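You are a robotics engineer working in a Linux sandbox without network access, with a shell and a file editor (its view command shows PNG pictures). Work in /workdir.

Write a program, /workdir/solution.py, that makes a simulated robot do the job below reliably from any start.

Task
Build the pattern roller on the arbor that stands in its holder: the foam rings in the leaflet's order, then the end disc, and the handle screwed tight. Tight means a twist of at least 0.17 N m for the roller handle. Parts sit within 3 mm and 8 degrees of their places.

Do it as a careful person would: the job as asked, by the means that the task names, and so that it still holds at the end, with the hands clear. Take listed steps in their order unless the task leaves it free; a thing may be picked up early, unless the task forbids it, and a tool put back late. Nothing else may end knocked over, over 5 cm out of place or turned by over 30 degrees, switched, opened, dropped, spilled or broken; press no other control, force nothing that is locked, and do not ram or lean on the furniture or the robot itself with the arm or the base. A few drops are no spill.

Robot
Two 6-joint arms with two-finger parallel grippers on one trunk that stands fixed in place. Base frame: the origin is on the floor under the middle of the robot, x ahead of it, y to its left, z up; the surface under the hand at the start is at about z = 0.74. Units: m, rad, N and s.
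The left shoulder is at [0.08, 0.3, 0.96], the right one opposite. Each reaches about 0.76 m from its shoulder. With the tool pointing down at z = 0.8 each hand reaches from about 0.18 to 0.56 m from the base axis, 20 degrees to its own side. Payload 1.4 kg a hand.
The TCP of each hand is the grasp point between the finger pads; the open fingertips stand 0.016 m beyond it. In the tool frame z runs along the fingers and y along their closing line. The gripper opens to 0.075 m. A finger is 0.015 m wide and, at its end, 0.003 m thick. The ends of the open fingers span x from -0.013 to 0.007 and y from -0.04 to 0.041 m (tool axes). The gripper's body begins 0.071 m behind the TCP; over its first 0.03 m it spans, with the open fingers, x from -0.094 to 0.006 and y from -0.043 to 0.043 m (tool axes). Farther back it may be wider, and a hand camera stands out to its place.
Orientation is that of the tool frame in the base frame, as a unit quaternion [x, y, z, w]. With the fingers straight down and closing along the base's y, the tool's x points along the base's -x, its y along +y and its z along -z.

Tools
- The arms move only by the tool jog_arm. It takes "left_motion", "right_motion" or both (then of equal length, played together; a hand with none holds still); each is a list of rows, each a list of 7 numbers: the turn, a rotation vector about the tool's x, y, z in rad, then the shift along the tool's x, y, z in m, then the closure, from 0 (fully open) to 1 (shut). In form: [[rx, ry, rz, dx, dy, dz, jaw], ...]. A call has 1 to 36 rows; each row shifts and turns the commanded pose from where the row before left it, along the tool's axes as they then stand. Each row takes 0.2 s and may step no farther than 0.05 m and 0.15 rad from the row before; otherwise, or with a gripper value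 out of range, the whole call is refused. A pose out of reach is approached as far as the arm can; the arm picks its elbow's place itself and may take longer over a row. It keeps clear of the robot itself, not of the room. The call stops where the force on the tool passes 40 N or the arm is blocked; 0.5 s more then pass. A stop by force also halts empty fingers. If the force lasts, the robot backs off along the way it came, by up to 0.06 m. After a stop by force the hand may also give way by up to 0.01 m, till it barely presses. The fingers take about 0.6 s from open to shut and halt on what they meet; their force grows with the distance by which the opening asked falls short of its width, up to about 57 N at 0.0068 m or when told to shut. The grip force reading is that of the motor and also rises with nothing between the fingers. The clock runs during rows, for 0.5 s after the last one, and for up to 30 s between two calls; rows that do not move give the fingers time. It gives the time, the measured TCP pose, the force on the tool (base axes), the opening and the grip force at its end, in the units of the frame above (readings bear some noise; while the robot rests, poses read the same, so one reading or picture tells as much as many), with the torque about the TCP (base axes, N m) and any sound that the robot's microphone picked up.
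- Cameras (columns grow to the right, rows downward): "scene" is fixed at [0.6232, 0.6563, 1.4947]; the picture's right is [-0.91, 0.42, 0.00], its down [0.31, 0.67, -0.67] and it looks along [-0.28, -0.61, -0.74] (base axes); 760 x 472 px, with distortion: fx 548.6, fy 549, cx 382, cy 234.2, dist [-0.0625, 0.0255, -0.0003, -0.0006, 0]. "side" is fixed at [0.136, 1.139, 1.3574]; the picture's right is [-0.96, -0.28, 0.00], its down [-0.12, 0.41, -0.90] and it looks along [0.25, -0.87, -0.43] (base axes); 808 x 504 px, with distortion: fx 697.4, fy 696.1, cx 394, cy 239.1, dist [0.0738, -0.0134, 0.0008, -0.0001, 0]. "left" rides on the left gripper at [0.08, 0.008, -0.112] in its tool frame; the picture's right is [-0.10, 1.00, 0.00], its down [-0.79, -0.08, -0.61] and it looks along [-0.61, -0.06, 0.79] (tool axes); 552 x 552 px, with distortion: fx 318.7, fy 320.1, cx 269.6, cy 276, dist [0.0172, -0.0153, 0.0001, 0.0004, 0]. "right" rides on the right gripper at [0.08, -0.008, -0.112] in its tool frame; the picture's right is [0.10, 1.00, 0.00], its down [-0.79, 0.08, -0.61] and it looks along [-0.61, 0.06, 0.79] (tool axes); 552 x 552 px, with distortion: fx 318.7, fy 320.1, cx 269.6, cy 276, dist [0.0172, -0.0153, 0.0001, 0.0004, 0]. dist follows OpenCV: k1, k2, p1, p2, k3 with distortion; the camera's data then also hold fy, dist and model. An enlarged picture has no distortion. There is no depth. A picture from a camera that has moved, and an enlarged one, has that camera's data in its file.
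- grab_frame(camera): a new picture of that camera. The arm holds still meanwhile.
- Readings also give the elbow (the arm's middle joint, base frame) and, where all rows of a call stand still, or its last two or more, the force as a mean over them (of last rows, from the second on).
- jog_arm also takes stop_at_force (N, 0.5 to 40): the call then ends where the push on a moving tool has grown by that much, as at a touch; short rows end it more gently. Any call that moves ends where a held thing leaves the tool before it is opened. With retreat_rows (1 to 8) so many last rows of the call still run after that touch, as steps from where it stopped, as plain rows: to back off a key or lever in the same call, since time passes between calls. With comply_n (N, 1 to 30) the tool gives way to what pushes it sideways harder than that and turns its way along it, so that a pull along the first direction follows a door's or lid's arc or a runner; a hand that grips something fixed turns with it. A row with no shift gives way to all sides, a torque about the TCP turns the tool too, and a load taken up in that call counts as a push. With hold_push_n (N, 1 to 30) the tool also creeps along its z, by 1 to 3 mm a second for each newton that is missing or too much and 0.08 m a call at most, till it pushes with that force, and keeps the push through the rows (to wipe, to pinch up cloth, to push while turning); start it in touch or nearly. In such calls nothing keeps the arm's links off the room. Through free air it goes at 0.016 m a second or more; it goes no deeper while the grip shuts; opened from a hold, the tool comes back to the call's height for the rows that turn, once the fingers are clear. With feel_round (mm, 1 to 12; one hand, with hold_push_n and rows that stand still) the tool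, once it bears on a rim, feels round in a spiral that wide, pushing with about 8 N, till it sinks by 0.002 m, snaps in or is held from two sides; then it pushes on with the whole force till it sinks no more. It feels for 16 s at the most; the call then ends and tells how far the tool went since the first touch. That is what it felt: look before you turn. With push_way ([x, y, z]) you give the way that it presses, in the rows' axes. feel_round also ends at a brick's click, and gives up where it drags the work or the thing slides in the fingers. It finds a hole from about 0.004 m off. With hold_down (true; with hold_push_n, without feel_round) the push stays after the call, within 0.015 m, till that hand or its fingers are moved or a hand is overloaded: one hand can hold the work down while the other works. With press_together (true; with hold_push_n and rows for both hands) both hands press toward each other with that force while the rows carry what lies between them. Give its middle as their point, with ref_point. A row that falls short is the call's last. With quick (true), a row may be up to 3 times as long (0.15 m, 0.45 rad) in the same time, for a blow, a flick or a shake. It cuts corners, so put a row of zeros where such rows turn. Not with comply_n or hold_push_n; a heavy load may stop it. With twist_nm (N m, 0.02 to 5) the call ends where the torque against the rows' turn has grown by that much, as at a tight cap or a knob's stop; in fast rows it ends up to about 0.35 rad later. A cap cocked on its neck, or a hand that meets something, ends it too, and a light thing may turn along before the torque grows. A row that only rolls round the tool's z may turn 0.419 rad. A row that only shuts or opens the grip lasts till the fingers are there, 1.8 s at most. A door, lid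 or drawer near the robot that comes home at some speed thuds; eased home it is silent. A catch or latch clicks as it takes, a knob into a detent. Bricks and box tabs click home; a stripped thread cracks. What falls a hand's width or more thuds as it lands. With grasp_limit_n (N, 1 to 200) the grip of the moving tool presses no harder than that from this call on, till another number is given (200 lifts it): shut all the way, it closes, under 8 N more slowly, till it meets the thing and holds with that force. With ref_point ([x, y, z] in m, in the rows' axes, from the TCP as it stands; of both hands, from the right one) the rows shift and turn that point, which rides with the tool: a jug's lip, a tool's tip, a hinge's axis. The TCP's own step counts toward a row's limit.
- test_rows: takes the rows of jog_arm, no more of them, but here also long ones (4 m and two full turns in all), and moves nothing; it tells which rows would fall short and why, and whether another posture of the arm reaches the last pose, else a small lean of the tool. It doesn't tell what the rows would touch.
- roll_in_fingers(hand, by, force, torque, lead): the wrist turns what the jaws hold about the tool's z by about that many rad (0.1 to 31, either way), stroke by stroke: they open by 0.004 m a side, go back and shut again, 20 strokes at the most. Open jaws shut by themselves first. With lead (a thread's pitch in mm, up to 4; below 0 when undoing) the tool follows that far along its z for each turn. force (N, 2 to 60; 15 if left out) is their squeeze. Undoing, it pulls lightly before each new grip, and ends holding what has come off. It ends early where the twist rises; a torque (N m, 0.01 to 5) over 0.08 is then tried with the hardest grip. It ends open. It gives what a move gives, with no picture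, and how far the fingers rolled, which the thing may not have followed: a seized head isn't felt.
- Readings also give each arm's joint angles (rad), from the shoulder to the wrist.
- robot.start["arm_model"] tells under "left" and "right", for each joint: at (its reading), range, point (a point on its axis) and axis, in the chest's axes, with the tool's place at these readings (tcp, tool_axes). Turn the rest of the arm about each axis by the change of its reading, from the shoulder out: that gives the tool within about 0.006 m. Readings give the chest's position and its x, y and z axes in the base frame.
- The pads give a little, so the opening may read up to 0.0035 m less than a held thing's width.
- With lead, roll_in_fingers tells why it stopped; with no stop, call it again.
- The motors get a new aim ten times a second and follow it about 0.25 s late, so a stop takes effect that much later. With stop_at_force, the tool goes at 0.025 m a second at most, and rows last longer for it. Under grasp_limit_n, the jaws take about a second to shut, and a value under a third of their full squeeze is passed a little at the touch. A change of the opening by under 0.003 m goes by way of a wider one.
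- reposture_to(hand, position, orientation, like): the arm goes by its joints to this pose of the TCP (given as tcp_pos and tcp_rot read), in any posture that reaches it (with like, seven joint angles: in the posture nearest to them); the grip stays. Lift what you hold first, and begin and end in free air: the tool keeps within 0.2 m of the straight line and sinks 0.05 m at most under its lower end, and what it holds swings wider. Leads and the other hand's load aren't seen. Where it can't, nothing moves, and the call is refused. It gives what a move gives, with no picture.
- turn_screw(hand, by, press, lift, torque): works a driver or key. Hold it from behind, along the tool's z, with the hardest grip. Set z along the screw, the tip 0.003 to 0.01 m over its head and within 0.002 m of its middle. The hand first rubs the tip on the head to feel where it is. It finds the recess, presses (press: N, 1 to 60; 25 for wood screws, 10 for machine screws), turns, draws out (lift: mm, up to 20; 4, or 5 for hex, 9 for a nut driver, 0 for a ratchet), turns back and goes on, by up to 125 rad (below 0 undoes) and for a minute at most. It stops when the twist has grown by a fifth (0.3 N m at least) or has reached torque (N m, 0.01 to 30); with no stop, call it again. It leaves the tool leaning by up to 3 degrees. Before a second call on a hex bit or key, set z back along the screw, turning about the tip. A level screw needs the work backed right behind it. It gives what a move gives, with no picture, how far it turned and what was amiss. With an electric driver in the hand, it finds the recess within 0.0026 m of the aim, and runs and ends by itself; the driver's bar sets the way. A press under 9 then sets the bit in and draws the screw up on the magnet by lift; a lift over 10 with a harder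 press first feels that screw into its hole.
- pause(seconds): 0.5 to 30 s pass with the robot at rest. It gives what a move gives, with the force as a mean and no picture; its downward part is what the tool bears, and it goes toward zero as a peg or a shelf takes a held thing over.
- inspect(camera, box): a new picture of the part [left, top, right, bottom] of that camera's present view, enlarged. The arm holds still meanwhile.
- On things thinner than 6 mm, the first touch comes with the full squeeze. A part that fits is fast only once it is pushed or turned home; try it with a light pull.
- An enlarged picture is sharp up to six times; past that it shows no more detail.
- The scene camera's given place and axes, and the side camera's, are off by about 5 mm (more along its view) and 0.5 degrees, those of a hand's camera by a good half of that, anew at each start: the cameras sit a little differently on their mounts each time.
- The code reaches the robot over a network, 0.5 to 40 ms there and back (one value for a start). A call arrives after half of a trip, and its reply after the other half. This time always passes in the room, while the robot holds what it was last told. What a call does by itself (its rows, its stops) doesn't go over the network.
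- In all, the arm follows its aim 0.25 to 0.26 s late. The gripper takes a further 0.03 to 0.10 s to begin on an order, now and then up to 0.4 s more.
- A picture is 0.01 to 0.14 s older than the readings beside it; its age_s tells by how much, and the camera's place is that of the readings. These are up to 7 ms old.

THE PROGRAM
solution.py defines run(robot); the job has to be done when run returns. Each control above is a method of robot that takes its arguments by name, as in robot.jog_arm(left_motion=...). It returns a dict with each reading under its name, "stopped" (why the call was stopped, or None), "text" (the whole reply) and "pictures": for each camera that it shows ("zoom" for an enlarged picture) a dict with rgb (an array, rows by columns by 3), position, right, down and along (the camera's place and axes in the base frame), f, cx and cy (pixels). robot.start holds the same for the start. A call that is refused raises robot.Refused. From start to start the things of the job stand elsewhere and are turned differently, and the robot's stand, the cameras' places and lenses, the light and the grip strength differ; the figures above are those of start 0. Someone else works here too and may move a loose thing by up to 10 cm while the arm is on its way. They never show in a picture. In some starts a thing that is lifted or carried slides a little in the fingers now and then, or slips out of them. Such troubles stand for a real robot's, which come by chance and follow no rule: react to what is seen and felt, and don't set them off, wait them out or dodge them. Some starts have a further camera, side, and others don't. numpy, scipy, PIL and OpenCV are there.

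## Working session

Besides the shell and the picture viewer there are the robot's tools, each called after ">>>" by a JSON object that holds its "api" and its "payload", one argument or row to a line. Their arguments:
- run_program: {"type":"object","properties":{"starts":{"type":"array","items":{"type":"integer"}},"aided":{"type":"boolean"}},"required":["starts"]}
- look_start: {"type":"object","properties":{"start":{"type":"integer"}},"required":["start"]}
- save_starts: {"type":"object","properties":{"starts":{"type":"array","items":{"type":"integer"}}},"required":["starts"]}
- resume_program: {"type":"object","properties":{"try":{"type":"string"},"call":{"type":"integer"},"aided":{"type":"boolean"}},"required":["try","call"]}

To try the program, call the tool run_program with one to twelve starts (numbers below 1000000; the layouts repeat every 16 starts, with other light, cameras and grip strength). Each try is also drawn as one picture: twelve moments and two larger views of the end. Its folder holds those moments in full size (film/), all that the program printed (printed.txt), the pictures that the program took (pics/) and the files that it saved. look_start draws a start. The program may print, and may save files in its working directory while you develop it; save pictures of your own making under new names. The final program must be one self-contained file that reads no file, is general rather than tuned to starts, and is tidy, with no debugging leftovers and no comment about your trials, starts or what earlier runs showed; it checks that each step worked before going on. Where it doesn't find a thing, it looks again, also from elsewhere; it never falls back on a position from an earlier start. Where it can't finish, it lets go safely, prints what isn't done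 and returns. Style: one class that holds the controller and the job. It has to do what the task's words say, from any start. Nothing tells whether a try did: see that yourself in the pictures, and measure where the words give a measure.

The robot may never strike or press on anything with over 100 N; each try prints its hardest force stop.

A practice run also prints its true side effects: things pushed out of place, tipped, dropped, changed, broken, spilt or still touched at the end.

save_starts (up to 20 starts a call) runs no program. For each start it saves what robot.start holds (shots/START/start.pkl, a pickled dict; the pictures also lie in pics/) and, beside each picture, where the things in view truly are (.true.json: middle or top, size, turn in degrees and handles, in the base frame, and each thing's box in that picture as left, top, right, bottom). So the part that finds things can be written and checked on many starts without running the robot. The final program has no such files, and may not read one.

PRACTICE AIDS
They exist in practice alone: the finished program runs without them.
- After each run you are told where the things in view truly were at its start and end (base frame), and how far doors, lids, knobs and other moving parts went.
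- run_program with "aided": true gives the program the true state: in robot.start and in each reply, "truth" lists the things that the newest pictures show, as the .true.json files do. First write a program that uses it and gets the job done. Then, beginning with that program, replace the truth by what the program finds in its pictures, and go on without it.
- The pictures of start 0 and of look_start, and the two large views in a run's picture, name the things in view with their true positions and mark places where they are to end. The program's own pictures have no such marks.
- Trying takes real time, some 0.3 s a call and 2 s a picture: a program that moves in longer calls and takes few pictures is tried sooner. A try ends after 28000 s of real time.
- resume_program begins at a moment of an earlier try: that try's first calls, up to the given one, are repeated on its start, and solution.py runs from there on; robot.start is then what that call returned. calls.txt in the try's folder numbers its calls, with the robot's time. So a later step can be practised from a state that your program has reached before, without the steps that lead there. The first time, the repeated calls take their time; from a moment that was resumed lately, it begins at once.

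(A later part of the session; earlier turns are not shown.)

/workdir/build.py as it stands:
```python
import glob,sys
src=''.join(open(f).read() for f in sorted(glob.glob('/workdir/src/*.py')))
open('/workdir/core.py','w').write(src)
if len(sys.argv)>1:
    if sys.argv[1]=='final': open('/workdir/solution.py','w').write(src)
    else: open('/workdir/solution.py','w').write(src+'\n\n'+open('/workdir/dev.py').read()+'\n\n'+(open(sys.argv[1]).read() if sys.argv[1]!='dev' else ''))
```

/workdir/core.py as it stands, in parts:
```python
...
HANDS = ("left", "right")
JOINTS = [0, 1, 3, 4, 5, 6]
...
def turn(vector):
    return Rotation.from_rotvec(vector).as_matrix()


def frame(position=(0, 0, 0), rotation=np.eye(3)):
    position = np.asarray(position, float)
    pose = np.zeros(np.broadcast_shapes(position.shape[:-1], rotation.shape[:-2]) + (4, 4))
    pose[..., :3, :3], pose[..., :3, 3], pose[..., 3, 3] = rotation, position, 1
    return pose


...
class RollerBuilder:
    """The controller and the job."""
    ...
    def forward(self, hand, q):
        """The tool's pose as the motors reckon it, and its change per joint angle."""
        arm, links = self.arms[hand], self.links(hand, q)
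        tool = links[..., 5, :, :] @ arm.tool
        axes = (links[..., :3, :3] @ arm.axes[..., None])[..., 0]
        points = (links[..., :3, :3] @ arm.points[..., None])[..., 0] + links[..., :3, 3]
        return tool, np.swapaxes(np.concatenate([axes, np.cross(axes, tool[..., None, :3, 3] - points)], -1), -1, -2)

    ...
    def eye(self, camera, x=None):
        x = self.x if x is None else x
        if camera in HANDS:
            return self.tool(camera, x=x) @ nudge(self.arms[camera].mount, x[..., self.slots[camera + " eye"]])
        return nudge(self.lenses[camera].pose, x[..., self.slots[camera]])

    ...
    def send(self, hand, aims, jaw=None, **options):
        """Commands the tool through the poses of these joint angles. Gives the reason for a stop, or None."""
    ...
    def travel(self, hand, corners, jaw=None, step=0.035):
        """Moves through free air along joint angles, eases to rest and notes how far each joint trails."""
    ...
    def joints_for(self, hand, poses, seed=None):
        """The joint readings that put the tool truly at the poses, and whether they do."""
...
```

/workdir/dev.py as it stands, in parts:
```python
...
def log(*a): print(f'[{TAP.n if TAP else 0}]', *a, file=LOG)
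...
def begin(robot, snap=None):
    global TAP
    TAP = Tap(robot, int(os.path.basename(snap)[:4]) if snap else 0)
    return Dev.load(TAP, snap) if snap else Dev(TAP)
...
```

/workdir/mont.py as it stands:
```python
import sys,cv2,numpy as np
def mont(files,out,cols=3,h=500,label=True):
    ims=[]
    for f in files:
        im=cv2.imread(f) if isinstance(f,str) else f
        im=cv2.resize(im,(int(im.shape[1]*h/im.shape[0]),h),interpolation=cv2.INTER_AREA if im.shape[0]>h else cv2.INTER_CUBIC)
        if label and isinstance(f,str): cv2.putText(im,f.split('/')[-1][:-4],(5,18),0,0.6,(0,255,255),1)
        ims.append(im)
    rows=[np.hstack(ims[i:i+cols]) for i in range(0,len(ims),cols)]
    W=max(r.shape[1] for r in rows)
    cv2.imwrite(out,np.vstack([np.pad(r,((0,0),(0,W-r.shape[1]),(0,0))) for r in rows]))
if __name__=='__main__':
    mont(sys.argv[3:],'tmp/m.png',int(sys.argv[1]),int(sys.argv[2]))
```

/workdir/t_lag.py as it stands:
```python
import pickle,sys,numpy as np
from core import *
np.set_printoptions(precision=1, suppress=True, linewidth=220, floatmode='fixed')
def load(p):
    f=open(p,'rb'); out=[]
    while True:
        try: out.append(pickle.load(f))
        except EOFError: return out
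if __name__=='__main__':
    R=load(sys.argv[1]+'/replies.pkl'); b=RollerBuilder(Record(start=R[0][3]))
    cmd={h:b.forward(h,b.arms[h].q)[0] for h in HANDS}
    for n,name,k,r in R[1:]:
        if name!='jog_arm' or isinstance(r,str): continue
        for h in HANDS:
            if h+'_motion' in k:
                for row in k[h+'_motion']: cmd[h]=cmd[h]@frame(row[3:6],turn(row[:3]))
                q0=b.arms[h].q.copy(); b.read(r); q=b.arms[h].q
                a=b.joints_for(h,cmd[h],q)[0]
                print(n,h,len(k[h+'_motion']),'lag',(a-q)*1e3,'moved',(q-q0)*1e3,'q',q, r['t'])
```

```bash
cd /workdir && cat > t_lag2.py <<'EOF'
from t_lag import *
np.set_printoptions(precision=2)
R=load(sys.argv[1]+'/replies.pkl'); b=RollerBuilder(Record(start=R[0][3]))
cmd={h:b.forward(h,b.arms[h].q)[0] for h in HANDS}
D=[]
for n,name,k,r in R[1:]:
    if isinstance(r,str): continue
    if name=='jog_arm':
        for h in HANDS:
            if h+'_motion' in k:
                for row in k[h+'_motion']: cmd[h]=cmd[h]@frame(row[3:6],turn(row[:3]))
                q=np.array(r[h+'_joint angles'])[JOINTS]; T,J=b.forward(h,q)
                a=b.joints_for(h,cmd[h],q)[0]
                w=np.r_[r[h+'_ft_torque'],r.get(h+'_mean force',r[h+'_contact_force'])]
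                tau=-J.T@w
                if h=='left' and 24<n<90:
                    with np.printoptions(precision=1): s=f"{(a-q)*1e3} cmd-tcp {(cmd[h][:3,3]-r[h+'_tcp_pos'])*1e3} fk-tcp {(T[:3,3]-r[h+'_tcp_pos'])*1e3}"
                    print(n,len(k[h+'_motion']),'tau',tau,'lag',s,'q3 %.2f'%q[2])
EOF
python3 t_lag2.py runs/007_start0
```

```text
25 19 tau [-0.16 -1.73 -3.56 -2.82  0.08 -0.05] lag [ -1.0  22.1 -19.3 -21.2  13.6  14.1] cmd-tcp [ 9.0 -2.1 -3.5] fk-tcp [-0.5 -0.0 -0.6] q3 1.15
27 7 tau [-0.40  1.18  0.87  0.07  0.23 -0.12] lag [ -5.8  26.9   8.3 -14.4  13.6 -16.3] cmd-tcp [  4.3   4.2 -12.7] fk-tcp [ 0.2 -0.0  0.7] q3 1.21
28 4 tau [-0.19 -1.50 -3.40 -2.65  0.03 -0.24] lag [ -6.9  19.1 -13.3  12.2  -9.9 -11.9] cmd-tcp [ 0.9  1.8 -5.0] fk-tcp [-0.1  0.2 -0.4] q3 1.21
29 4 tau [-0.06 -0.92 -0.64 -0.10 -0.03  0.06] lag [ -7.6 -27.4   7.2 -16.4  -7.9  14.1] cmd-tcp [ 2.1  0.1 10.4] fk-tcp [-0.2 -0.5  0.2] q3 1.21
30 4 tau [-0.31 -1.07 -0.34  0.32  0.14  0.06] lag [ -6.4 -29.7 -15.6 -16.5   9.7  13.4] cmd-tcp [ 7.6  1.1 17.7] fk-tcp [-0.1  0.3 -0.3] q3 1.21
32 8 tau [-0.16  0.93  2.78  2.18  0.04  0.16] lag [ -7.0 -29.3  20.9 -22.4  -9.9  11.4] cmd-tcp [0.9 0.3 7.7] fk-tcp [ 0.0 -0.4  0.4] q3 1.33
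33 4 tau [-0.12  0.99  2.91  2.26  0.13  0.02] lag [ -7.0 -31.6  11.0 -16.4   8.1 -11.4] cmd-tcp [ 3.6  3.4 10.6] fk-tcp [-0.2 -0.3 -0.1] q3 1.35
34 4 tau [-0.06 -1.48 -0.91  0.02  0.00 -0.11] lag [ -7.0 -33.6 -17.7  19.2  -7.9 -11.4] cmd-tcp [ 1.3  1.4 18.7] fk-tcp [ 0.1 -0.6  0.0] q3 1.34
35 4 tau [-0.13 -1.75 -1.06  0.06  0.04 -0.01] lag [ -7.0 -36.4 -15.7  17.0   8.3 -11.4] cmd-tcp [ 2.0  4.0 18.9] fk-tcp [-0.3 -0.4 -0.3] q3 1.34
37 4 tau [-0.09  0.79  2.69  2.15  0.03  0.02] lag [ -7.0 -32.0   9.7 -17.7  -9.6 -11.4] cmd-tcp [ 3.1  0.4 11.8] fk-tcp [ 0.1 -0.4  0.3] q3 1.35
38 4 tau [-0.34 -0.06 -0.73 -0.76  0.11 -0.19] lag [ -5.8  17.0 -10.5 -18.1  -9.6 -12.4] cmd-tcp [ 6.5 -1.8 -3.7] fk-tcp [-0.3 -0.4 -0.5] q3 1.35
39 4 tau [ 0.03  0.88  0.74  0.14 -0.03 -0.07] lag [  2.3  19.0  10.4 -18.1  -9.6 -11.4] cmd-tcp [  0.3  -2.2 -10.1] fk-tcp [-0.0  0.3  0.2] q3 1.35
40 4 tau [-0.19  1.26  1.19  0.36  0.07 -0.11] lag [ -3.4  17.0  11.3 -16.1  -9.6 -11.4] cmd-tcp [  0.7  -0.4 -10.2] fk-tcp [-0.1 -0.4 -0.4] q3 1.35
44 6 tau [ 0.21  1.20  0.71 -0.08 -0.11 -0.08] lag [  1.9  17.0  25.5 -26.7 -16.8 -15.2] cmd-tcp [ -1.6  -2.7 -12.8] fk-tcp [ 0.3 -0.3  0.6] q3 1.36
45 6 tau [-0.04  2.08  1.72  0.40 -0.00 -0.10] lag [ -2.6  25.5   9.1 -17.1 -10.1  -9.2] cmd-tcp [  0.8  -0.7 -12.7] fk-tcp [ 0.3 -0.3 -0.0] q3 1.41
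46 6 tau [ 0.27  1.18  0.82  0.05 -0.06  0.13] lag [  3.0  27.3   8.1 -16.6  11.5  16.5] cmd-tcp [ -0.4  -0.1 -13.8] fk-tcp [-0.5  0.1 -0.5] q3 1.44
47 6 tau [-0.08  1.27  0.88  0.07  0.11  0.08] lag [ -3.7  26.1  18.6 -27.1  10.6  14.2] cmd-tcp [ -0.1   2.4 -15.0] fk-tcp [-0.2 -0.6  0.3] q3 1.50
48 6 tau [ 0.32  2.02  1.40  0.17 -0.06  0.11] lag [  2.0  29.1  20.8 -25.5   8.6  11.2] cmd-tcp [ -3.4   1.2 -17.0] fk-tcp [-0.2 -0.4  0.1] q3 1.56
49 6 tau [ 0.08  7.55  4.83  0.49  0.07 -0.07] lag [ -2.5  64.7  61.5 -95.2  -7.5 -13.4] cmd-tcp [ -4.4   2.4 -40.7] fk-tcp [-0.3  0.1 -0.4] q3 1.57
50 3 tau [-0.31  7.97  4.66  0.80  0.08  0.00] lag [ -9.5  71.7  45.5 -71.2   8.5 -13.4] cmd-tcp [ -3.0   8.0 -40.0] fk-tcp [-0.3 -0.0 -0.1] q3 1.59
52 13 tau [-0.30 -1.89 -3.30 -2.46  0.03 -0.16] lag [ -4.3  19.2 -24.9  26.4  -9.5 -12.5] cmd-tcp [-0.1  1.2 -2.3] fk-tcp [ 0.2  0.1 -0.3] q3 1.06
53 18 tau [ 0.00 -1.86 -3.71 -3.38 -0.05 -0.40] lag [  5.9  22.0  -2.4 -29.3 -16.5 -20.5] cmd-tcp [-1.9 -6.4 -9.8] fk-tcp [ 0.0  0.5 -0.5] q3 0.88
55 9 tau [ 0.18  1.46  0.62 -0.14 -0.05 -0.08] lag [  7.4  26.5  23.2 -25.2 -16.1 -14.1] cmd-tcp [ -8.2   2.5 -19.8] fk-tcp [ 0.0  0.6 -0.7] q3 0.96
56 4 tau [ 0.30  1.43  0.84  0.12 -0.18  0.10] lag [  6.2  22.8  21.7 -21.3 -15.1  13.5] cmd-tcp [ -8.9   2.4 -17.1] fk-tcp [-0.2  0.1 -0.4] q3 0.98
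58 4 tau [0.31 1.49 0.79 0.05 0.01 0.03] lag [  7.2  24.2  23.1 -23.4  13.8   9.8] cmd-tcp [ -5.3   5.5 -18.2] fk-tcp [-0.1  0.4 -0.2] q3 0.99
59 2 tau [ 0.23  1.34  0.45 -0.24  0.00  0.03] lag [  5.2  22.2  22.1 -21.4  11.8   9.8] cmd-tcp [ -5.1   5.1 -16.5] fk-tcp [-0.7 -0.2  0.2] q3 0.99
60 11 tau [-0.04 -2.00 -1.09 -0.06  0.02 -0.04] lag [ -0.4 -51.9  -3.9  10.0  11.8 -11.1] cmd-tcp [ 5.2 -4.4 27.1] fk-tcp [-0.1 -0.5 -0.0] q3 0.89
62 24 tau [-0.03 -1.29 -3.14 -2.62  0.05  0.20] lag [ -1.3  29.3 -33.9  -4.7  15.9  15.6] cmd-tcp [ 9.6 -1.7 -1.9] fk-tcp [0.4 0.0 0.2] q3 1.18
64 7 tau [-0.30  0.99  2.96  2.42  0.18 -0.11] lag [ -4.8 -29.8   0.8 -14.0  13.5   9.8] cmd-tcp [ 4.0  2.3 12.6] fk-tcp [-0.4  0.1 -0.2] q3 1.24
65 4 tau [-0.26 -1.46 -0.81  0.02  0.19 -0.08] lag [ -4.0 -30.6 -31.0 -12.8  12.5 -12.6] cmd-tcp [10.1  0.4 23.2] fk-tcp [0.2 0.5 0.4] q3 1.24
66 4 tau [-0.03 -1.53 -0.71  0.23  0.14 -0.07] lag [ -6.0 -32.8 -27.3  13.4   8.5 -12.6] cmd-tcp [ 3.2  3.3 21.4] fk-tcp [-0.2 -0.1  0.0] q3 1.22
67 4 tau [-0.36  0.91  2.97  2.63  0.09 -0.22] lag [ -4.6 -32.8  11.2  12.2 -12.8 -12.6] cmd-tcp [-5.2  3.5 10.3] fk-tcp [0.1 0.4 0.6] q3 1.22
69 8 tau [-0.20  0.93  2.79  2.19 -0.02 -0.06] lag [ -6.6 -31.2  18.6 -21.3 -16.6   8.0] cmd-tcp [ 0.6 -0.8  8.6] fk-tcp [-0.2 -0.1  0.2] q3 1.34
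70 4 tau [-0.38  0.99  2.86  2.21  0.03 -0.17] lag [ -6.3 -31.2  17.2 -21.3 -16.7 -12.9] cmd-tcp [ 1.2 -0.2  9.0] fk-tcp [-0.0 -0.1  0.2] q3 1.35
71 4 tau [-0.30 -1.34 -0.86 -0.15  0.11 -0.05] lag [ -6.3 -31.2 -19.2 -23.3 -13.7 -14.1] cmd-tcp [ 9.1 -3.6 20.5] fk-tcp [-0.5 -0.0  0.5] q3 1.35
72 4 tau [-0.55  0.76  2.39  1.91  0.23 -0.16] lag [ -4.3 -31.2  12.7 -15.3  10.2 -15.4] cmd-tcp [ 3.0  3.5 10.5] fk-tcp [ 0.5 -0.0  0.4] q3 1.35
74 4 tau [-0.42  0.81  2.37  1.84  0.12 -0.24] lag [ -5.4 -32.2  21.3 -19.9 -11.3 -20.8] cmd-tcp [0.7 1.7 7.9] fk-tcp [ 0.4  0.3 -0.1] q3 1.35
75 4 tau [-0.38  0.77  2.81  2.28  0.19 -0.21] lag [ -5.5 -31.2  10.3 -16.1   6.9 -13.4] cmd-tcp [ 3.3  3.2 10.7] fk-tcp [ 0.0  0.3 -0.1] q3 1.37
76 4 tau [-0.22 -1.64 -1.26 -0.20  0.04  0.07] lag [ -6.1 -32.2 -13.0  14.6  -9.8  10.8] cmd-tcp [ 0.5  0.7 16.7] fk-tcp [ 0.2  0.2 -0.0] q3 1.35
77 4 tau [-0.48  0.59  2.52  2.22  0.18 -0.08] lag [ -6.1 -31.2  14.9  13.7   6.8  10.8] cmd-tcp [-4.6  5.9  7.7] fk-tcp [-0.3 -0.0 -0.4] q3 1.35
81 6 tau [ 0.18  1.21  0.79 -0.01 -0.08  0.15] lag [  0.3  21.6  18.4 -20.9  11.2  11.0] cmd-tcp [ -0.3   1.5 -13.8] fk-tcp [-0.4  0.1 -0.4] q3 1.38
82 6 tau [-0.03  1.03  0.71 -0.01  0.03  0.07] lag [ -4.0  23.1  14.2 -14.2   9.2   7.0] cmd-tcp [  0.3   3.4 -12.8] fk-tcp [0.2 0.1 0.4] q3 1.41
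83 6 tau [-0.43  1.29  0.81 -0.02  0.11 -0.11] lag [ -2.0  12.9  33.7 -30.6  -7.6 -11.2] cmd-tcp [ -2.4   1.3 -13.7] fk-tcp [0.2 0.0 0.3] q3 1.42
84 6 tau [0.05 1.17 0.80 0.03 0.01 0.10] lag [  2.7  26.7   9.7 -11.7  11.2  13.3] cmd-tcp [ -2.2   0.9 -13.5] fk-tcp [-0.5 -0.1 -0.1] q3 1.52
85 6 tau [-0.12  2.22  1.57  0.21  0.04  0.07] lag [ -4.4  26.9  26.0 -28.5   9.2   7.8] cmd-tcp [ -2.2   4.7 -17.5] fk-tcp [ 0.1  0.1 -0.3] q3 1.56
86 6 tau [-0.33  7.25  4.86  0.66 -0.05 -0.07] lag [ -2.4  64.0  48.5 -71.3  -6.2 -10.2] cmd-tcp [ -5.0   3.3 -37.3] fk-tcp [ 0.3  0.2 -0.0] q3 1.58
87 3 tau [-0.77  6.39  4.10  0.66 -0.21 -0.02] lag [-13.4  64.0  41.5 -41.3  -4.2  -6.2] cmd-tcp [ -7.7  10.0 -37.0] fk-tcp [-0.3  0.1 -0.3] q3 1.59
89 13 tau [ 0.27 -1.72 -3.51 -2.74 -0.04  0.08] lag [  0.7  25.9 -23.5  23.8  -6.9 -13.1] cmd-tcp [-0.9 -0.8 -5.8] fk-tcp [-0.2 -0.2 -0.5] q3 1.08
```

```bash
cd /workdir && ls runs/002_start0 runs/003_start0 runs/004_start0 | head -40; wc -l runs/00[234]_start0/calls.txt; sed -n 1,60p xlib.py
```

```text
runs/002_start0:
calls.txt
film
film.png
pics
printed.txt
solution.py

runs/003_start0:
cal.pkl
cal2.pkl
calls.txt
film
film.png
log.pkl
pics
printed.txt
solution.py

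runs/004_start0:
calls.txt
film
film.png
log.pkl
pics
printed.txt
solution.py
   8 runs/002_start0/calls.txt
  98 runs/003_start0/calls.txt
  28 runs/004_start0/calls.txt
 134 total
from kin import *
import pickle
K6=[0,1,3,4,5,6]
class X:
    def __init__(s,robot):
        s.r=robot; st=robot.start; s.log=[]; s.last=st
        s.ch={h:Chain(st['arm_model'][h],np.array([0,0,0.96])) for h in ('left','right')}
        s.cmd={h:s.ch[h].fk(s.ch[h].at) for h in s.ch}; s.jaw={h:0 for h in s.ch}
        s.log.append(('start',None,st))
    def q(s,h): return np.array(s.last[h+'_joint angles'])[K6]
    def rows(s,h,p,R,step=0.03,astep=0.1,hold=0):
        p0,R0=s.cmd[h]; p=np.array(p,float); w=rotvec(R0.T@R)
        n=int(max(1,np.ceil(np.linalg.norm(p-p0)/step),np.ceil(np.linalg.norm(w)/astep)))
        rows=[list(map(float,np.r_[w/n,(R0@rot(w*i/n)).T@(p-p0)/n,s.jaw[h]])) for i in range(n)]
        s.cmd[h]=(p,R)
        return rows+[[0,0,0,0,0,0,s.jaw[h]]]*hold
    def go(s,h,p,R,step=0.03,astep=0.1,hold=0,**k):
        rows=s.rows(h,p,R,step,astep,hold)
        for i in range(0,len(rows),36):
            r=s.last=s.r.jog_arm(**{h+'_motion':rows[i:i+36]},**k)
            if r['stopped']: print('STOP',r['stopped']); break
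        s.log.append(('go',(h,s.cmd[h]),r)); return r
    def grab(s,c):
        r=s.r.grab_frame(camera=c); s.log.append(('grab',c,r)); return r['pictures'][c]
    def zoom(s,c,box):
        r=s.r.inspect(camera=c,box=[int(b) for b in box]); s.log.append(('zoom',c,r)); return r['pictures']['zoom']
    def save(s): pickle.dump(s.log,open('log.pkl','wb'))
def project(c,P):
    R=np.array([c['right'],c['down'],c['along']]).T
    K=np.array([[c['f'],0,c['cx']],[0,c.get('fy',c['f']),c['cy']],[0,0,1]])
    return cv2.projectPoints((np.atleast_2d(P)-c['position'])@R,np.zeros(3),np.zeros(3),K,np.array(c.get('dist',np.zeros(5)),float))[0][:,0]
```

```bash
cd /workdir && cat > x2.py <<'EOF'
def run(robot):
    b=begin(robot); h='left'; arm=b.arms[h]
    q0=np.array([0.0,0.6,1.3,0.7,1.57,0])
    b.travel(h,[q0])
    def step(d,rows=1,hold=2,tag=''):
        q=arm.q; b.send(h,np.r_[np.linspace(arm.aim,arm.aim+d,rows+1)[1:],np.tile(arm.aim+d,(hold,1))]); r=b.reply
        J=b.forward(h,arm.q)[1]; tau=-J[3:].T@r.get(h+'_mean force',r[h+'_contact_force'])
        log(tag,'aim',(arm.aim-q0)*1e3,'dq',(arm.q-q)*1e3,'lag',(arm.aim-arm.q)*1e3,'tau %.2f %.2f'%(tau[1]-tau[3],tau[2]-tau[3]))
    e=np.eye(6)*1e-3
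    for s in (1,-1):
        for i in range(20): step(s*3*e[2],tag='j3')
    rad=(-e[1]+2*e[2]-e[3])
    for s in (1,-1):
        step(s*40*rad,4,tag='RAD')
        for i in range(20): step(s*2*rad,tag='rad')
    for i in range(4):
        for s in (1,-1): step(s*70*rad,4,3,tag='rep')
    for i in range(2):
        for s in (1,-1): step(s*70*rad,20,3,tag='slow')
    for i in range(2):
        for s in (1,-1): step(s*70*rad,4,20,tag='hold')
EOF
python3 build.py x2.py
```

```text
(no output)
```

>>> {"api": "run_program", "payload": {
  "starts": [0],
  "aided": true
}}

```text
start 0: the program ran to its end; ended at 154 s after 99 calls; force stops 0; side effects: none; picture: runs/008_start0/film.png
truly, at the start (base frame, m): dotted ring middle [0.431, 0.355, 0.748], turned 107.0 degrees; ribbed ring middle [0.311, -0.186, 0.748], turned -170.0 degrees; diamond pattern ring middle [0.407, 0.217, 0.748], turned -142.0 degrees; striped ring middle [0.604, -0.129, 0.748], turned 175.0 degrees; diamond pattern ring middle [0.356, 0.06, 0.748], turned -165.0 degrees; ribbed ring middle [0.332, 0.307, 0.748], turned 166.0 degrees; dotted ring middle [0.522, -0.01, 0.748], turned 173.0 degrees; end disc middle [0.371, -0.04, 0.745], turned -26.0 degrees; roller handle middle [0.484, 0.155, 0.77], turned 119.0 degrees; ball castor middle [0.4, -0.31, 0.759], turned 90.0 degrees; ball castor middle [0.4, -0.254, 0.759], turned 90.0 degrees; ball castor middle [0.46, -0.282, 0.759], turned 90.0 degrees; ball castor middle [0.4, -0.366, 0.759], turned 90.0 degrees; ball castor middle [0.46, -0.338, 0.759], turned 90.0 degrees; baren sole middle [0.45, -0.5, 0.784], turned -90.0 degrees; roller arbor middle [0.46, 0.1, 0.847], turned -90.0 degrees
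truly, at the end (base frame, m): dotted ring middle [0.431, 0.355, 0.748], turned 107.0 degrees; ribbed ring middle [0.311, -0.186, 0.748], turned -170.0 degrees; diamond pattern ring middle [0.407, 0.217, 0.748], turned -142.0 degrees; striped ring middle [0.604, -0.129, 0.748], turned 175.0 degrees; diamond pattern ring middle [0.356, 0.06, 0.748], turned -165.0 degrees; ribbed ring middle [0.332, 0.307, 0.748], turned 166.0 degrees; dotted ring middle [0.522, -0.01, 0.748], turned 173.0 degrees; end disc middle [0.371, -0.04, 0.745], turned -26.0 degrees; roller handle middle [0.484, 0.155, 0.77], turned 119.0 degrees; ball castor middle [0.4, -0.31, 0.759], turned 90.0 degrees; ball castor middle [0.4, -0.254, 0.759], turned 90.0 degrees; ball castor middle [0.46, -0.282, 0.759], turned 90.0 degrees; ball castor middle [0.4, -0.366, 0.759], turned 90.0 degrees; ball castor middle [0.46, -0.338, 0.759], turned 90.0 degrees; hand wheel middle [0.553, 0.473, 0.774], turned -180.0 degrees; baren sole middle [0.45, -0.5, 0.784], turned -90.0 degrees
```

```bash
cd /workdir && cat runs/008_start0/log.txt | sed 's/  */ /g'
```

```text
[1] travel left 1 err [-2.3 -6.7 -1.0 1.8 -2.8 -0.2] [0.1 0.7 3.5] lag [ -3.0 25.1 -17.4 -20.2 14.5 13.0]
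[2] j3 aim [ -5.4 18.4 -15.4 -18.4 11.7 12.9] dq [-0.2 -0.4 1.1 -8.6 0.1 -0.0] lag [ -2.8 25.5 -15.5 -11.6 14.5 13.1] tau 1.04 -0.10
[3] j3 aim [ -5.4 18.4 -12.4 -18.4 11.7 12.9] dq [ 0.4 0.4 -1.0 -4.2 -0.1 0.1] lag [ -3.2 25.1 -11.5 -7.3 14.6 13.0] tau 1.02 0.10
[4] j3 aim [ -5.4 18.4 -9.4 -18.4 11.7 12.9] dq [-0.5 -0.2 0.7 -0.2 -0.2 0.0] lag [-2.7 25.2 -9.1 -7.1 14.8 13.0] tau 1.11 -0.06
[5] j3 aim [ -5.4 18.4 -6.4 -18.4 11.7 12.9] dq [-0.2 0.1 0.1 0.1 0.0 0.2] lag [-2.5 25.2 -6.3 -7.2 14.7 12.9] tau 1.14 0.12
[6] j3 aim [ -5.4 18.4 -3.4 -18.4 11.7 12.9] dq [ 0.3 0.4 -0.7 0.1 1.9 -0.0] lag [-2.8 24.7 -2.6 -7.3 12.8 12.9] tau 1.29 0.04
[7] j3 aim [ -5.4 18.4 -0.4 -18.4 11.7 12.9] dq [-0.1 1.0 -0.5 -0.0 0.0 -0.0] lag [-2.7 23.7 0.9 -7.3 12.7 12.9] tau 1.20 -0.00
[8] j3 aim [ -5.4 18.4 2.6 -18.4 11.7 12.9] dq [ 0.4 -1.1 1.4 -0.1 -0.1 0.1] lag [-3.0 24.8 2.5 -7.2 12.8 12.8] tau 1.07 0.45
[9] j3 aim [ -5.4 18.4 5.6 -18.4 11.7 12.9] dq [-0.0 -0.4 1.7 -1.2 -0.0 0.0] lag [-3.0 25.1 3.8 -6.1 12.8 12.8] tau 1.12 0.65
[10] j3 aim [ -5.4 18.4 8.6 -18.4 11.7 12.9] dq [-1.1 5.0 -2.2 1.4 -1.7 -0.1] lag [-1.9 20.1 9.0 -7.4 14.5 13.0] tau 1.21 0.11
[11] j3 aim [ -5.4 18.4 11.6 -18.4 11.7 12.9] dq [-0.0 -1.4 2.1 -0.3 0.0 -0.0] lag [-1.9 21.5 10.0 -7.1 14.5 13.0] tau 0.91 0.41
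[12] j3 aim [ -5.4 18.4 14.6 -18.4 11.7 12.9] dq [-0.0 0.2 5.1 -1.1 0.0 -0.0] lag [-1.9 21.3 7.9 -6.1 14.5 13.0] tau 0.90 0.80
[13] j3 aim [ -5.4 18.4 17.6 -18.4 11.7 12.9] dq [ 0.0 1.3 -1.4 1.0 -0.0 -0.0] lag [-1.9 19.9 12.3 -7.1 14.5 13.0] tau 0.89 0.26
[14] j3 aim [ -5.4 18.4 20.6 -18.4 11.7 12.9] dq [-0.1 -1.0 1.7 -0.8 0.0 -0.0] lag [-1.8 20.9 13.6 -6.2 14.5 13.0] tau 1.04 0.58
[15] j3 aim [ -5.4 18.4 23.6 -18.4 11.7 12.9] dq [-0.2 -0.2 11.7 -0.3 0.1 0.2] lag [-1.6 21.1 4.9 -6.0 14.4 12.8] tau 0.86 0.73
[16] j3 aim [ -5.4 18.4 26.6 -18.4 11.7 12.9] dq [0.3 0.2 0.2 0.1 1.8 0.0] lag [-1.9 20.9 7.7 -6.0 12.7 12.8] tau 0.73 0.68
[17] j3 aim [ -5.4 18.4 29.6 -18.4 11.7 12.9] dq [-0.1 1.5 -1.3 1.0 0.0 -0.0] lag [-1.7 19.5 12.0 -7.0 12.6 12.8] tau 1.14 0.31
[18] j3 aim [ -5.4 18.4 32.6 -18.4 11.7 12.9] dq [ 0.0 0.1 0.0 -0.0 0.0 -0.0] lag [-1.7 19.4 15.0 -7.0 12.6 12.8] tau 1.08 0.27
[19] j3 aim [ -5.4 18.4 35.6 -18.4 11.7 12.9] dq [ 0.1 -0.4 1.3 -0.5 -0.0 0.0] lag [-1.9 19.7 16.7 -6.5 12.7 12.8] tau 1.03 0.74
[20] j3 aim [ -5.4 18.4 38.6 -18.4 11.7 12.9] dq [ 0.2 -0.3 10.6 -0.3 -0.0 1.8] lag [-2.0 20.0 9.1 -6.2 12.7 10.9] tau 1.01 0.73
[21] j3 aim [ -5.4 18.4 41.6 -18.4 11.7 12.9] dq [ 0.0 0.8 -1.4 1.2 0.0 -0.0] lag [-2.0 19.3 13.5 -7.4 12.7 10.9] tau 1.00 0.15
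[22] j3 aim [ -5.4 18.4 38.6 -18.4 11.7 12.9] dq [ 0.2 0.2 -0.0 -0.1 -0.1 0.0] lag [-2.3 19.1 10.5 -7.3 12.8 10.9] tau 1.02 -0.16
[23] j3 aim [ -5.4 18.4 35.6 -18.4 11.7 12.9] dq [ 0.2 -0.4 1.5 -1.2 -0.0 -0.2] lag [-2.5 19.5 6.0 -6.1 12.8 11.1] tau 0.96 0.34
[24] j3 aim [ -5.4 18.4 32.6 -18.4 11.7 12.9] dq [ 0.1 0.5 -1.3 0.5 -0.0 0.0] lag [-2.6 19.0 4.2 -6.5 12.8 11.0] tau 0.99 0.17
[25] j3 aim [ -5.4 18.4 29.6 -18.4 11.7 12.9] dq [ 0.4 0.6 -0.2 -0.0 0.2 -0.0] lag [-3.0 18.4 1.5 -6.5 12.6 11.1] tau 0.91 0.03
[26] j3 aim [ -5.4 18.4 26.6 -18.4 11.7 12.9] dq [-0.9 -0.5 1.3 -0.5 0.1 0.1] lag [-2.1 18.9 -2.8 -6.0 12.5 11.0] tau 0.80 0.13
[27] j3 aim [ -5.4 18.4 23.6 -18.4 11.7 12.9] dq [-0.1 0.6 -1.3 0.4 0.0 -0.0] lag [-1.9 18.4 -4.5 -6.4 12.5 11.0] tau 0.99 0.03
[28] j3 aim [ -5.4 18.4 20.6 -18.4 11.7 12.9] dq [ 0.0 0.0 -0.3 0.7 0.0 0.0] lag [-1.9 18.3 -7.1 -7.1 12.5 11.0] tau 0.93 -0.28
[29] j3 aim [ -5.4 18.4 17.6 -18.4 11.7 12.9] dq [-1.2 0.1 0.2 -0.8 -0.4 0.2] lag [ -0.8 18.3 -10.3 -6.2 12.9 10.8] tau 0.82 -0.24
[30] j3 aim [ -5.4 18.4 14.6 -18.4 11.7 12.9] dq [ 1.2 -0.1 -0.1 -0.1 0.4 -0.2] lag [ -1.9 18.3 -13.2 -6.2 12.5 11.0] tau 0.99 -0.18
[31] j3 aim [ -5.4 18.4 11.6 -18.4 11.7 12.9] dq [ 0.0 1.6 -2.3 0.9 -0.0 0.0] lag [ -2.0 16.7 -13.9 -7.1 12.5 11.0] tau 0.90 -0.62
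[32] j3 aim [ -5.4 18.4 8.6 -18.4 11.7 12.9] dq [-1.5 0.8 -8.9 0.7 -0.2 0.1] lag [-0.4 16.0 -8.0 -7.8 12.7 10.9] tau 1.05 -0.75
[33] j3 aim [ -5.4 18.4 5.6 -18.4 11.7 12.9] dq [ 0.0 -0.3 -0.4 -0.3 -0.0 0.0] lag [ -0.4 16.3 -10.6 -7.5 12.7 10.9] tau 0.93 -0.44
[34] j3 aim [ -5.4 18.4 2.6 -18.4 11.7 12.9] dq [ 1.2 0.5 -1.6 0.2 2.1 -0.2] lag [ -1.6 15.9 -12.0 -7.7 10.6 11.1] tau 0.87 -0.78
[35] j3 aim [ -5.4 18.4 -0.4 -18.4 11.7 12.9] dq [-1.3 -0.7 1.4 -1.2 -2.1 0.1] lag [ -0.3 16.5 -16.4 -6.5 12.6 10.9] tau 0.64 -0.44
[36] j3 aim [ -5.4 18.4 -3.4 -18.4 11.7 12.9] dq [ 1.4 0.5 -1.5 0.2 0.2 -0.1] lag [ -1.7 16.0 -17.9 -6.7 12.4 11.0] tau 0.77 -0.53
[37] j3 aim [ -5.4 18.4 -6.4 -18.4 11.7 12.9] dq [-0.3 0.9 -1.0 0.6 0.1 0.1] lag [ -1.4 15.1 -19.9 -7.3 12.4 10.9] tau 0.88 -0.70
[38] j3 aim [ -5.4 18.4 -9.4 -18.4 11.7 12.9] dq [ -0.2 0.3 -12.1 -0.3 0.1 -0.0] lag [ -1.2 14.9 -10.8 -7.0 12.3 10.9] tau 0.83 -0.62
[39] j3 aim [ -5.4 18.4 -12.4 -18.4 11.7 12.9] dq [ 0.6 0.5 -1.5 0.3 1.7 0.1] lag [ -1.8 14.3 -12.3 -7.3 10.6 10.8] tau 0.85 -0.74
[40] j3 aim [ -5.4 18.4 -15.4 -18.4 11.7 12.9] dq [ 0.1 -0.2 0.1 -0.8 -0.0 0.0] lag [ -1.9 14.5 -15.4 -6.5 10.7 10.8] tau 0.67 -0.43
[41] j3 aim [ -5.4 18.4 -18.4 -18.4 11.7 12.9] dq [-1.2 -0.1 -0.1 -0.1 -0.3 -0.0] lag [ -0.7 14.6 -18.3 -6.4 10.9 10.9] tau 0.66 -0.59
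[42] RAD aim [ -5.4 -21.6 61.6 -58.4 11.7 12.9] dq [ 0.2 -5.0 43.9 -23.2 -0.1 0.0] lag [ -1.0 -20.5 17.9 -23.2 11.0 10.8] tau -0.75 0.71
[43] rad aim [ -5.4 -23.6 65.6 -60.4 11.7 12.9] dq [-0.1 -0.0 0.1 0.1 0.0 -0.0] lag [ -0.8 -22.4 21.8 -25.3 10.9 10.9] tau -0.80 0.76
[44] rad aim [ -5.4 -25.6 69.6 -62.4 11.7 12.9] dq [-0.4 -0.1 5.1 -3.9 0.1 -0.1] lag [ -0.5 -24.4 20.7 -23.4 10.8 10.9] tau -0.85 0.68
[45] rad aim [ -5.4 -27.6 73.6 -64.4 11.7 12.9] dq [-0.0 -0.6 1.3 -0.4 0.0 0.0] lag [ -0.5 -25.8 23.4 -25.1 10.8 10.9] tau -0.95 0.65
[46] rad aim [ -5.4 -29.6 77.6 -66.4 11.7 12.9] dq [ 0.4 -1.2 7.6 -2.7 -0.1 0.1] lag [ -0.8 -26.5 19.7 -24.3 10.9 10.9] tau -1.03 0.71
[47] rad aim [ -5.4 -31.6 81.6 -68.4 11.7 12.9] dq [-0.0 -0.0 0.1 0.1 0.0 -0.0] lag [ -0.8 -28.5 23.7 -26.4 10.9 10.9] tau -1.10 0.67
[48] rad aim [ -5.4 -33.6 85.6 -70.4 11.7 12.9] dq [-0.1 0.2 3.3 -4.7 0.0 -0.0] lag [ -0.7 -30.7 24.3 -23.7 10.9 10.9] tau -1.17 0.61
[49] rad aim [ -5.4 -35.6 89.6 -72.4 11.7 12.9] dq [ 1.5 -0.2 5.9 -4.1 0.2 0.1] lag [ -2.2 -32.4 22.4 -21.6 10.7 10.8] tau -1.00 0.72
[50] rad aim [ -5.4 -37.6 93.6 -74.4 11.7 12.9] dq [-0.1 -1.5 6.9 -1.3 0.1 0.9] lag [ -2.0 -32.9 19.5 -22.3 10.6 9.9] tau -1.28 0.71
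[51] rad aim [ -5.4 -39.6 97.6 -76.4 11.7 12.9] dq [-0.4 -0.4 2.8 -2.0 0.1 -0.1] lag [ -1.6 -34.6 20.8 -22.3 10.5 10.0] tau -1.47 0.63
[52] rad aim [ -5.4 -41.6 101.6 -78.4 11.7 12.9] dq [ 0.5 -0.5 6.7 -4.0 -0.1 0.1] lag [ -2.1 -36.1 18.0 -20.2 10.7 9.9] tau -1.51 0.60
[53] rad aim [ -5.4 -43.6 105.6 -80.4 11.7 12.9] dq [-0.5 -1.3 2.2 -0.1 0.1 -0.1] lag [ -1.6 -36.8 19.9 -22.1 10.5 10.0] tau -1.53 0.65
[54] rad aim [ -5.4 -45.6 109.6 -82.4 11.7 12.9] dq [ 0.4 -0.0 5.3 -2.7 -0.1 0.1] lag [ -2.0 -38.8 18.6 -21.4 10.6 9.9] tau -1.62 0.66
[55] rad aim [ -5.4 -47.6 113.6 -84.4 11.7 12.9] dq [ 0.1 -4.4 7.3 -2.1 -0.0 0.0] lag [ -2.1 -36.4 15.3 -21.3 10.7 9.9] tau -1.61 0.66
[56] rad aim [ -5.4 -49.6 117.6 -86.4 11.7 12.9] dq [-0.1 -0.5 1.2 -0.5 0.0 -0.0] lag [ -2.0 -37.8 18.1 -22.8 10.6 9.9] tau -1.43 0.64
[57] rad aim [ -5.4 -51.6 121.6 -88.4 11.7 12.9] dq [-0.1 -2.2 7.3 -4.6 0.0 -0.0] lag [ -1.9 -37.7 14.8 -20.2 10.6 9.9] tau -1.59 0.66
[58] rad aim [ -5.4 -53.6 125.6 -90.4 11.7 12.9] dq [ 0.0 -0.9 1.3 -1.8 -0.0 -0.0] lag [ -1.9 -38.8 17.5 -20.4 10.6 9.9] tau -1.54 0.70
[59] rad aim [ -5.4 -55.6 129.6 -92.4 11.7 12.9] dq [-0.0 -0.0 0.1 0.1 0.0 -0.0] lag [ -1.9 -40.8 21.4 -22.5 10.6 9.9] tau -1.64 0.62
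[60] rad aim [ -5.4 -57.6 133.6 -94.4 11.7 12.9] dq [ 0.5 -3.8 3.9 -0.2 -0.1 0.1] lag [ -2.4 -38.9 21.5 -24.3 10.7 9.9] tau -1.75 0.58
[61] rad aim [ -5.4 -59.6 137.6 -96.4 11.7 12.9] dq [-0.6 -0.4 4.8 -2.9 0.2 -0.1] lag [ -1.7 -40.5 20.7 -23.4 10.6 10.0] tau -1.67 0.63
[62] rad aim [ -5.4 -61.6 141.6 -98.4 11.7 12.9] dq [ 0.1 -5.0 6.8 -2.2 -0.0 0.0] lag [ -1.9 -37.5 17.9 -23.2 10.6 9.9] tau -1.47 0.70
[63] RAD aim [ -5.4 -21.6 61.6 -58.4 11.7 12.9] dq [ -1.5 3.9 -39.2 5.3 -0.2 0.1] lag [ -0.4 -1.4 -22.9 11.4 10.8 9.8] tau -0.13 -0.88
[64] rad aim [ -5.4 -19.6 57.6 -56.4 11.7 12.9] dq [-0.1 0.8 -4.1 -0.5 0.0 -0.0] lag [ -0.3 -0.2 -22.8 13.9 10.8 9.9] tau 0.08 -0.92
[65] rad aim [ -5.4 -17.6 53.6 -54.4 11.7 12.9] dq [-0.4 0.2 -1.9 0.1 0.1 -0.1] lag [ 0.1 1.6 -25.0 15.8 10.7 9.9] tau -0.00 -0.98
[66] rad aim [ -5.4 -15.6 49.6 -52.4 11.7 12.9] dq [ 0.4 0.1 -1.7 0.2 -0.1 0.1] lag [ -0.3 3.5 -27.2 17.7 10.8 9.8] tau -0.03 -1.02
[67] rad aim [ -5.4 -13.6 45.6 -50.4 11.7 12.9] dq [ 0.3 -0.2 -5.5 1.5 0.1 -0.0] lag [ -0.5 5.7 -25.7 18.2 10.7 9.9] tau 0.10 -0.97
[68] rad aim [ -5.4 -11.6 41.6 -48.4 11.7 12.9] dq [ -0.1 0.7 -11.4 2.3 -0.1 0.0] lag [ -0.4 7.0 -18.3 17.8 10.8 9.8] tau 0.34 -0.89
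[69] rad aim [ -5.4 -9.6 37.6 -46.4 11.7 12.9] dq [ 0.1 -0.1 -0.1 -0.2 -0.0 0.0] lag [ -0.5 9.1 -22.2 20.0 10.8 9.8] tau 0.37 -0.94
[70] rad aim [ -5.4 -7.6 33.6 -44.4 11.7 12.9] dq [ 0.0 -0.1 -0.1 -0.1 -0.0 0.0] lag [ -0.5 11.1 -26.0 22.1 10.8 9.8] tau 0.23 -0.93
[71] rad aim [ -5.4 -5.6 29.6 -42.4 11.7 12.9] dq [-0.6 1.6 -3.8 0.3 0.3 0.0] lag [ 0.1 11.5 -26.2 23.7 10.5 9.8] tau 0.44 -0.94
[72] rad aim [ -5.4 -3.6 25.6 -40.4 11.7 12.9] dq [ 0.8 0.1 -9.0 5.1 -0.4 -0.0] lag [ -0.7 13.5 -21.2 20.7 10.9 9.8] tau 0.46 -0.99
[73] rad aim [ -5.4 -1.6 21.6 -38.4 11.7 12.9] dq [ 0.0 -0.1 -0.2 -0.3 -0.0 0.0] lag [ -0.7 15.5 -25.0 22.9 10.9 9.8] tau 0.44 -0.98
[74] rad aim [ -5.4 0.4 17.6 -36.4 11.7 12.9] dq [-0.4 0.4 -6.5 3.3 0.1 -0.1] lag [ -0.3 17.1 -22.5 21.6 10.8 9.8] tau 0.59 -0.96
[75] rad aim [ -5.4 2.4 13.6 -34.4 11.7 12.9] dq [-0.3 1.4 -5.1 2.1 0.2 0.1] lag [ -0.0 17.7 -21.4 21.5 10.5 9.7] tau 0.74 -0.92
[76] rad aim [ -5.4 4.4 9.6 -32.4 11.7 12.9] dq [ 0.0 -0.1 -0.1 -0.1 -0.0 0.0] lag [ -0.0 19.8 -25.3 23.5 10.5 9.7] tau 0.82 -0.79
[77] rad aim [ -5.4 6.4 5.6 -30.4 11.7 12.9] dq [ 0.1 0.3 -5.0 1.7 -0.0 0.0] lag [ -0.2 21.5 -24.2 23.8 10.6 9.7] tau 0.69 -1.03
[78] rad aim [ -5.4 8.4 1.6 -28.4 11.7 12.9] dq [ 0.0 -0.1 -0.1 -0.1 -0.0 0.0] lag [ -0.2 23.5 -28.1 25.9 10.6 9.7] tau 1.04 -0.82
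[79] rad aim [ -5.4 10.4 -2.4 -26.4 11.7 12.9] dq [ 0.0 0.5 -1.4 0.4 -0.0 -0.0] lag [ -0.2 25.0 -30.7 27.5 10.6 9.7] tau 1.05 -0.77
[80] rad aim [ -5.4 12.4 -6.4 -24.4 11.7 12.9] dq [ 0.7 1.0 -9.3 6.7 1.5 -0.0] lag [ -0.8 26.0 -25.4 22.8 9.1 9.8] tau 1.08 -0.87
[81] rad aim [ -5.4 14.4 -10.4 -22.4 11.7 12.9] dq [-0.3 1.8 -5.0 1.1 0.2 0.1] lag [ -0.6 26.2 -24.3 23.7 8.8 9.7] tau 1.31 -0.81
[82] rad aim [ -5.4 16.4 -14.4 -20.4 11.7 12.9] dq [ 0.0 0.6 -1.3 0.4 0.0 -0.0] lag [ -0.6 27.6 -27.0 25.3 8.8 9.7] tau 1.29 -0.77
[83] rad aim [ -5.4 18.4 -18.4 -18.4 11.7 12.9] dq [ 1.4 2.5 -7.1 5.6 0.1 -0.1] lag [ -1.9 27.1 -24.0 21.7 8.8 9.7] tau 0.93 -1.01
[84] rep aim [ -5.4 -51.6 121.6 -88.4 11.7 12.9] dq [ -0.1 -8.6 104.5 -31.8 0.0 -0.0] lag [ -1.8 -34.4 11.6 -16.6 8.8 9.8] tau -1.34 0.62
[85] rep aim [ -5.4 18.4 -18.4 -18.4 11.7 12.9] dq [ -1.3 8.7 -104.0 28.1 -0.1 0.1] lag [ -0.6 26.9 -24.4 25.4 8.8 9.7] tau 1.04 -0.85
[86] rep aim [ -5.4 -51.6 121.6 -88.4 11.7 12.9] dq [ -0.4 -9.1 108.8 -28.2 0.1 -0.1] lag [ -0.2 -34.0 6.8 -16.4 8.7 9.7] tau -1.55 0.57
[87] rep aim [ -5.4 18.4 -18.4 -18.4 11.7 12.9] dq [ -0.1 7.5 -105.9 29.9 0.0 -0.0] lag [ -0.1 28.5 -27.3 23.6 8.7 9.7] tau 0.99 -0.79
[88] rep aim [ -5.4 -51.6 121.6 -88.4 11.7 12.9] dq [ -0.2 -7.0 101.2 -29.8 -0.1 1.8] lag [ 0.1 -34.5 11.5 -16.5 8.8 7.9] tau -1.32 0.57
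[89] rep aim [ -5.4 18.4 -18.4 -18.4 11.7 12.9] dq [ -1.2 8.6 -99.4 24.8 -0.2 -1.7] lag [ 1.3 26.9 -29.0 28.7 8.9 9.6] tau 1.17 -0.83
[90] rep aim [ -5.4 -51.6 121.6 -88.4 11.7 12.9] dq [ 1.8 -8.4 96.6 -22.7 0.1 1.8] lag [ -0.5 -34.6 14.4 -18.6 8.8 7.9] tau -1.31 0.69
[91] rep aim [ -5.4 18.4 -18.4 -18.4 11.7 12.9] dq [ -0.5 7.4 -98.5 27.3 0.1 -0.1] lag [ -0.1 28.0 -27.1 24.0 8.7 7.9] tau 1.10 -0.79
[92] slow aim [ -5.4 -51.6 121.6 -88.4 11.7 12.9] dq [ 0.3 -9.0 105.1 -27.9 -0.3 0.1] lag [ -0.4 -33.0 7.8 -18.1 8.9 7.8] tau -1.69 0.59
[93] slow aim [ -5.4 18.4 -18.4 -18.4 11.7 12.9] dq [ -0.6 8.3 -105.2 30.1 0.3 0.0] lag [ 0.3 28.7 -27.0 21.7 8.6 7.8] tau 1.20 -0.78
[94] slow aim [ -5.4 -51.6 121.6 -88.4 11.7 12.9] dq [ 0.7 -7.1 95.8 -26.2 -0.2 -0.1] lag [ -0.4 -34.2 17.2 -22.0 8.8 7.9] tau -1.21 0.74
[95] slow aim [ -5.4 18.4 -18.4 -18.4 11.7 12.9] dq [ 0.1 7.9 -97.5 26.1 -0.0 0.0] lag [ -0.5 28.0 -25.4 21.8 8.8 7.9] tau 1.10 -0.86
[96] hold aim [ -5.4 -51.6 121.6 -88.4 11.7 12.9] dq [ 0.1 -8.8 101.5 -27.7 -0.0 0.0] lag [ -0.6 -33.2 13.2 -20.5 8.8 7.8] tau -1.34 0.59
[97] hold aim [ -5.4 18.4 -18.4 -18.4 11.7 12.9] dq [ -0.7 8.4 -101.5 25.9 0.2 0.1] lag [ 0.0 28.4 -25.3 23.7 8.6 7.8] tau 1.08 -0.78
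[98] hold aim [ -5.4 -51.6 121.6 -88.4 11.7 12.9] dq [ 0.2 -8.7 99.9 -23.2 0.9 0.0] lag [ -0.2 -32.9 14.8 -23.1 7.8 7.7] tau -1.39 0.58
[99] hold aim [ -5.4 18.4 -18.4 -18.4 11.7 12.9] dq [ 0.4 11.8 -109.7 28.4 -0.1 0.1] lag [ -0.6 25.3 -15.5 18.5 7.9 7.7] tau 1.09 -0.76
```

```bash
cd /workdir
ls runs/007_start0/dbg | head -60; cd runs/007_start0/dbg; python3 /workdir/mont.py 4 390 0019* 0024* 0031*ring* 0041*ring* 0057* 0061* 0068*ring* 0078*ring*
```

```text
0019_le_dottedring1.jpg
0024_le_dottedring1.jpg
0026_le_arbor.jpg
0026_le_dottedring1.jpg
0026_le_holder.jpg
0031_le_arbor.jpg
0031_le_dottedring1.jpg
0036_le_arbor.jpg
0036_le_dottedring1.jpg
0041_le_arbor.jpg
0041_le_dottedring1.jpg
0051_le_dottedring1.jpg
0057_le_ribbedring1.jpg
0061_le_ribbedring1.jpg
0063_le_arbor.jpg
0063_le_holder.jpg
0063_le_ribbedring1.jpg
0068_le_arbor.jpg
0068_le_ribbedring1.jpg
0073_le_arbor.jpg
0073_le_ribbedring1.jpg
0078_le_arbor.jpg
0078_le_ribbedring1.jpg
0088_le_ribbedring1.jpg
0093_le_diamondring1.jpg
0100_le_diamondring1.jpg
0102_le_arbor.jpg
0102_le_diamondring1.jpg
0102_le_holder.jpg
0107_le_arbor.jpg
0107_le_diamondring1.jpg
0111_le_arbor.jpg
0111_le_diamondring1.jpg
0114_le_arbor.jpg
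0114_le_diamondring1.jpg
0124_le_diamondring1.jpg
```

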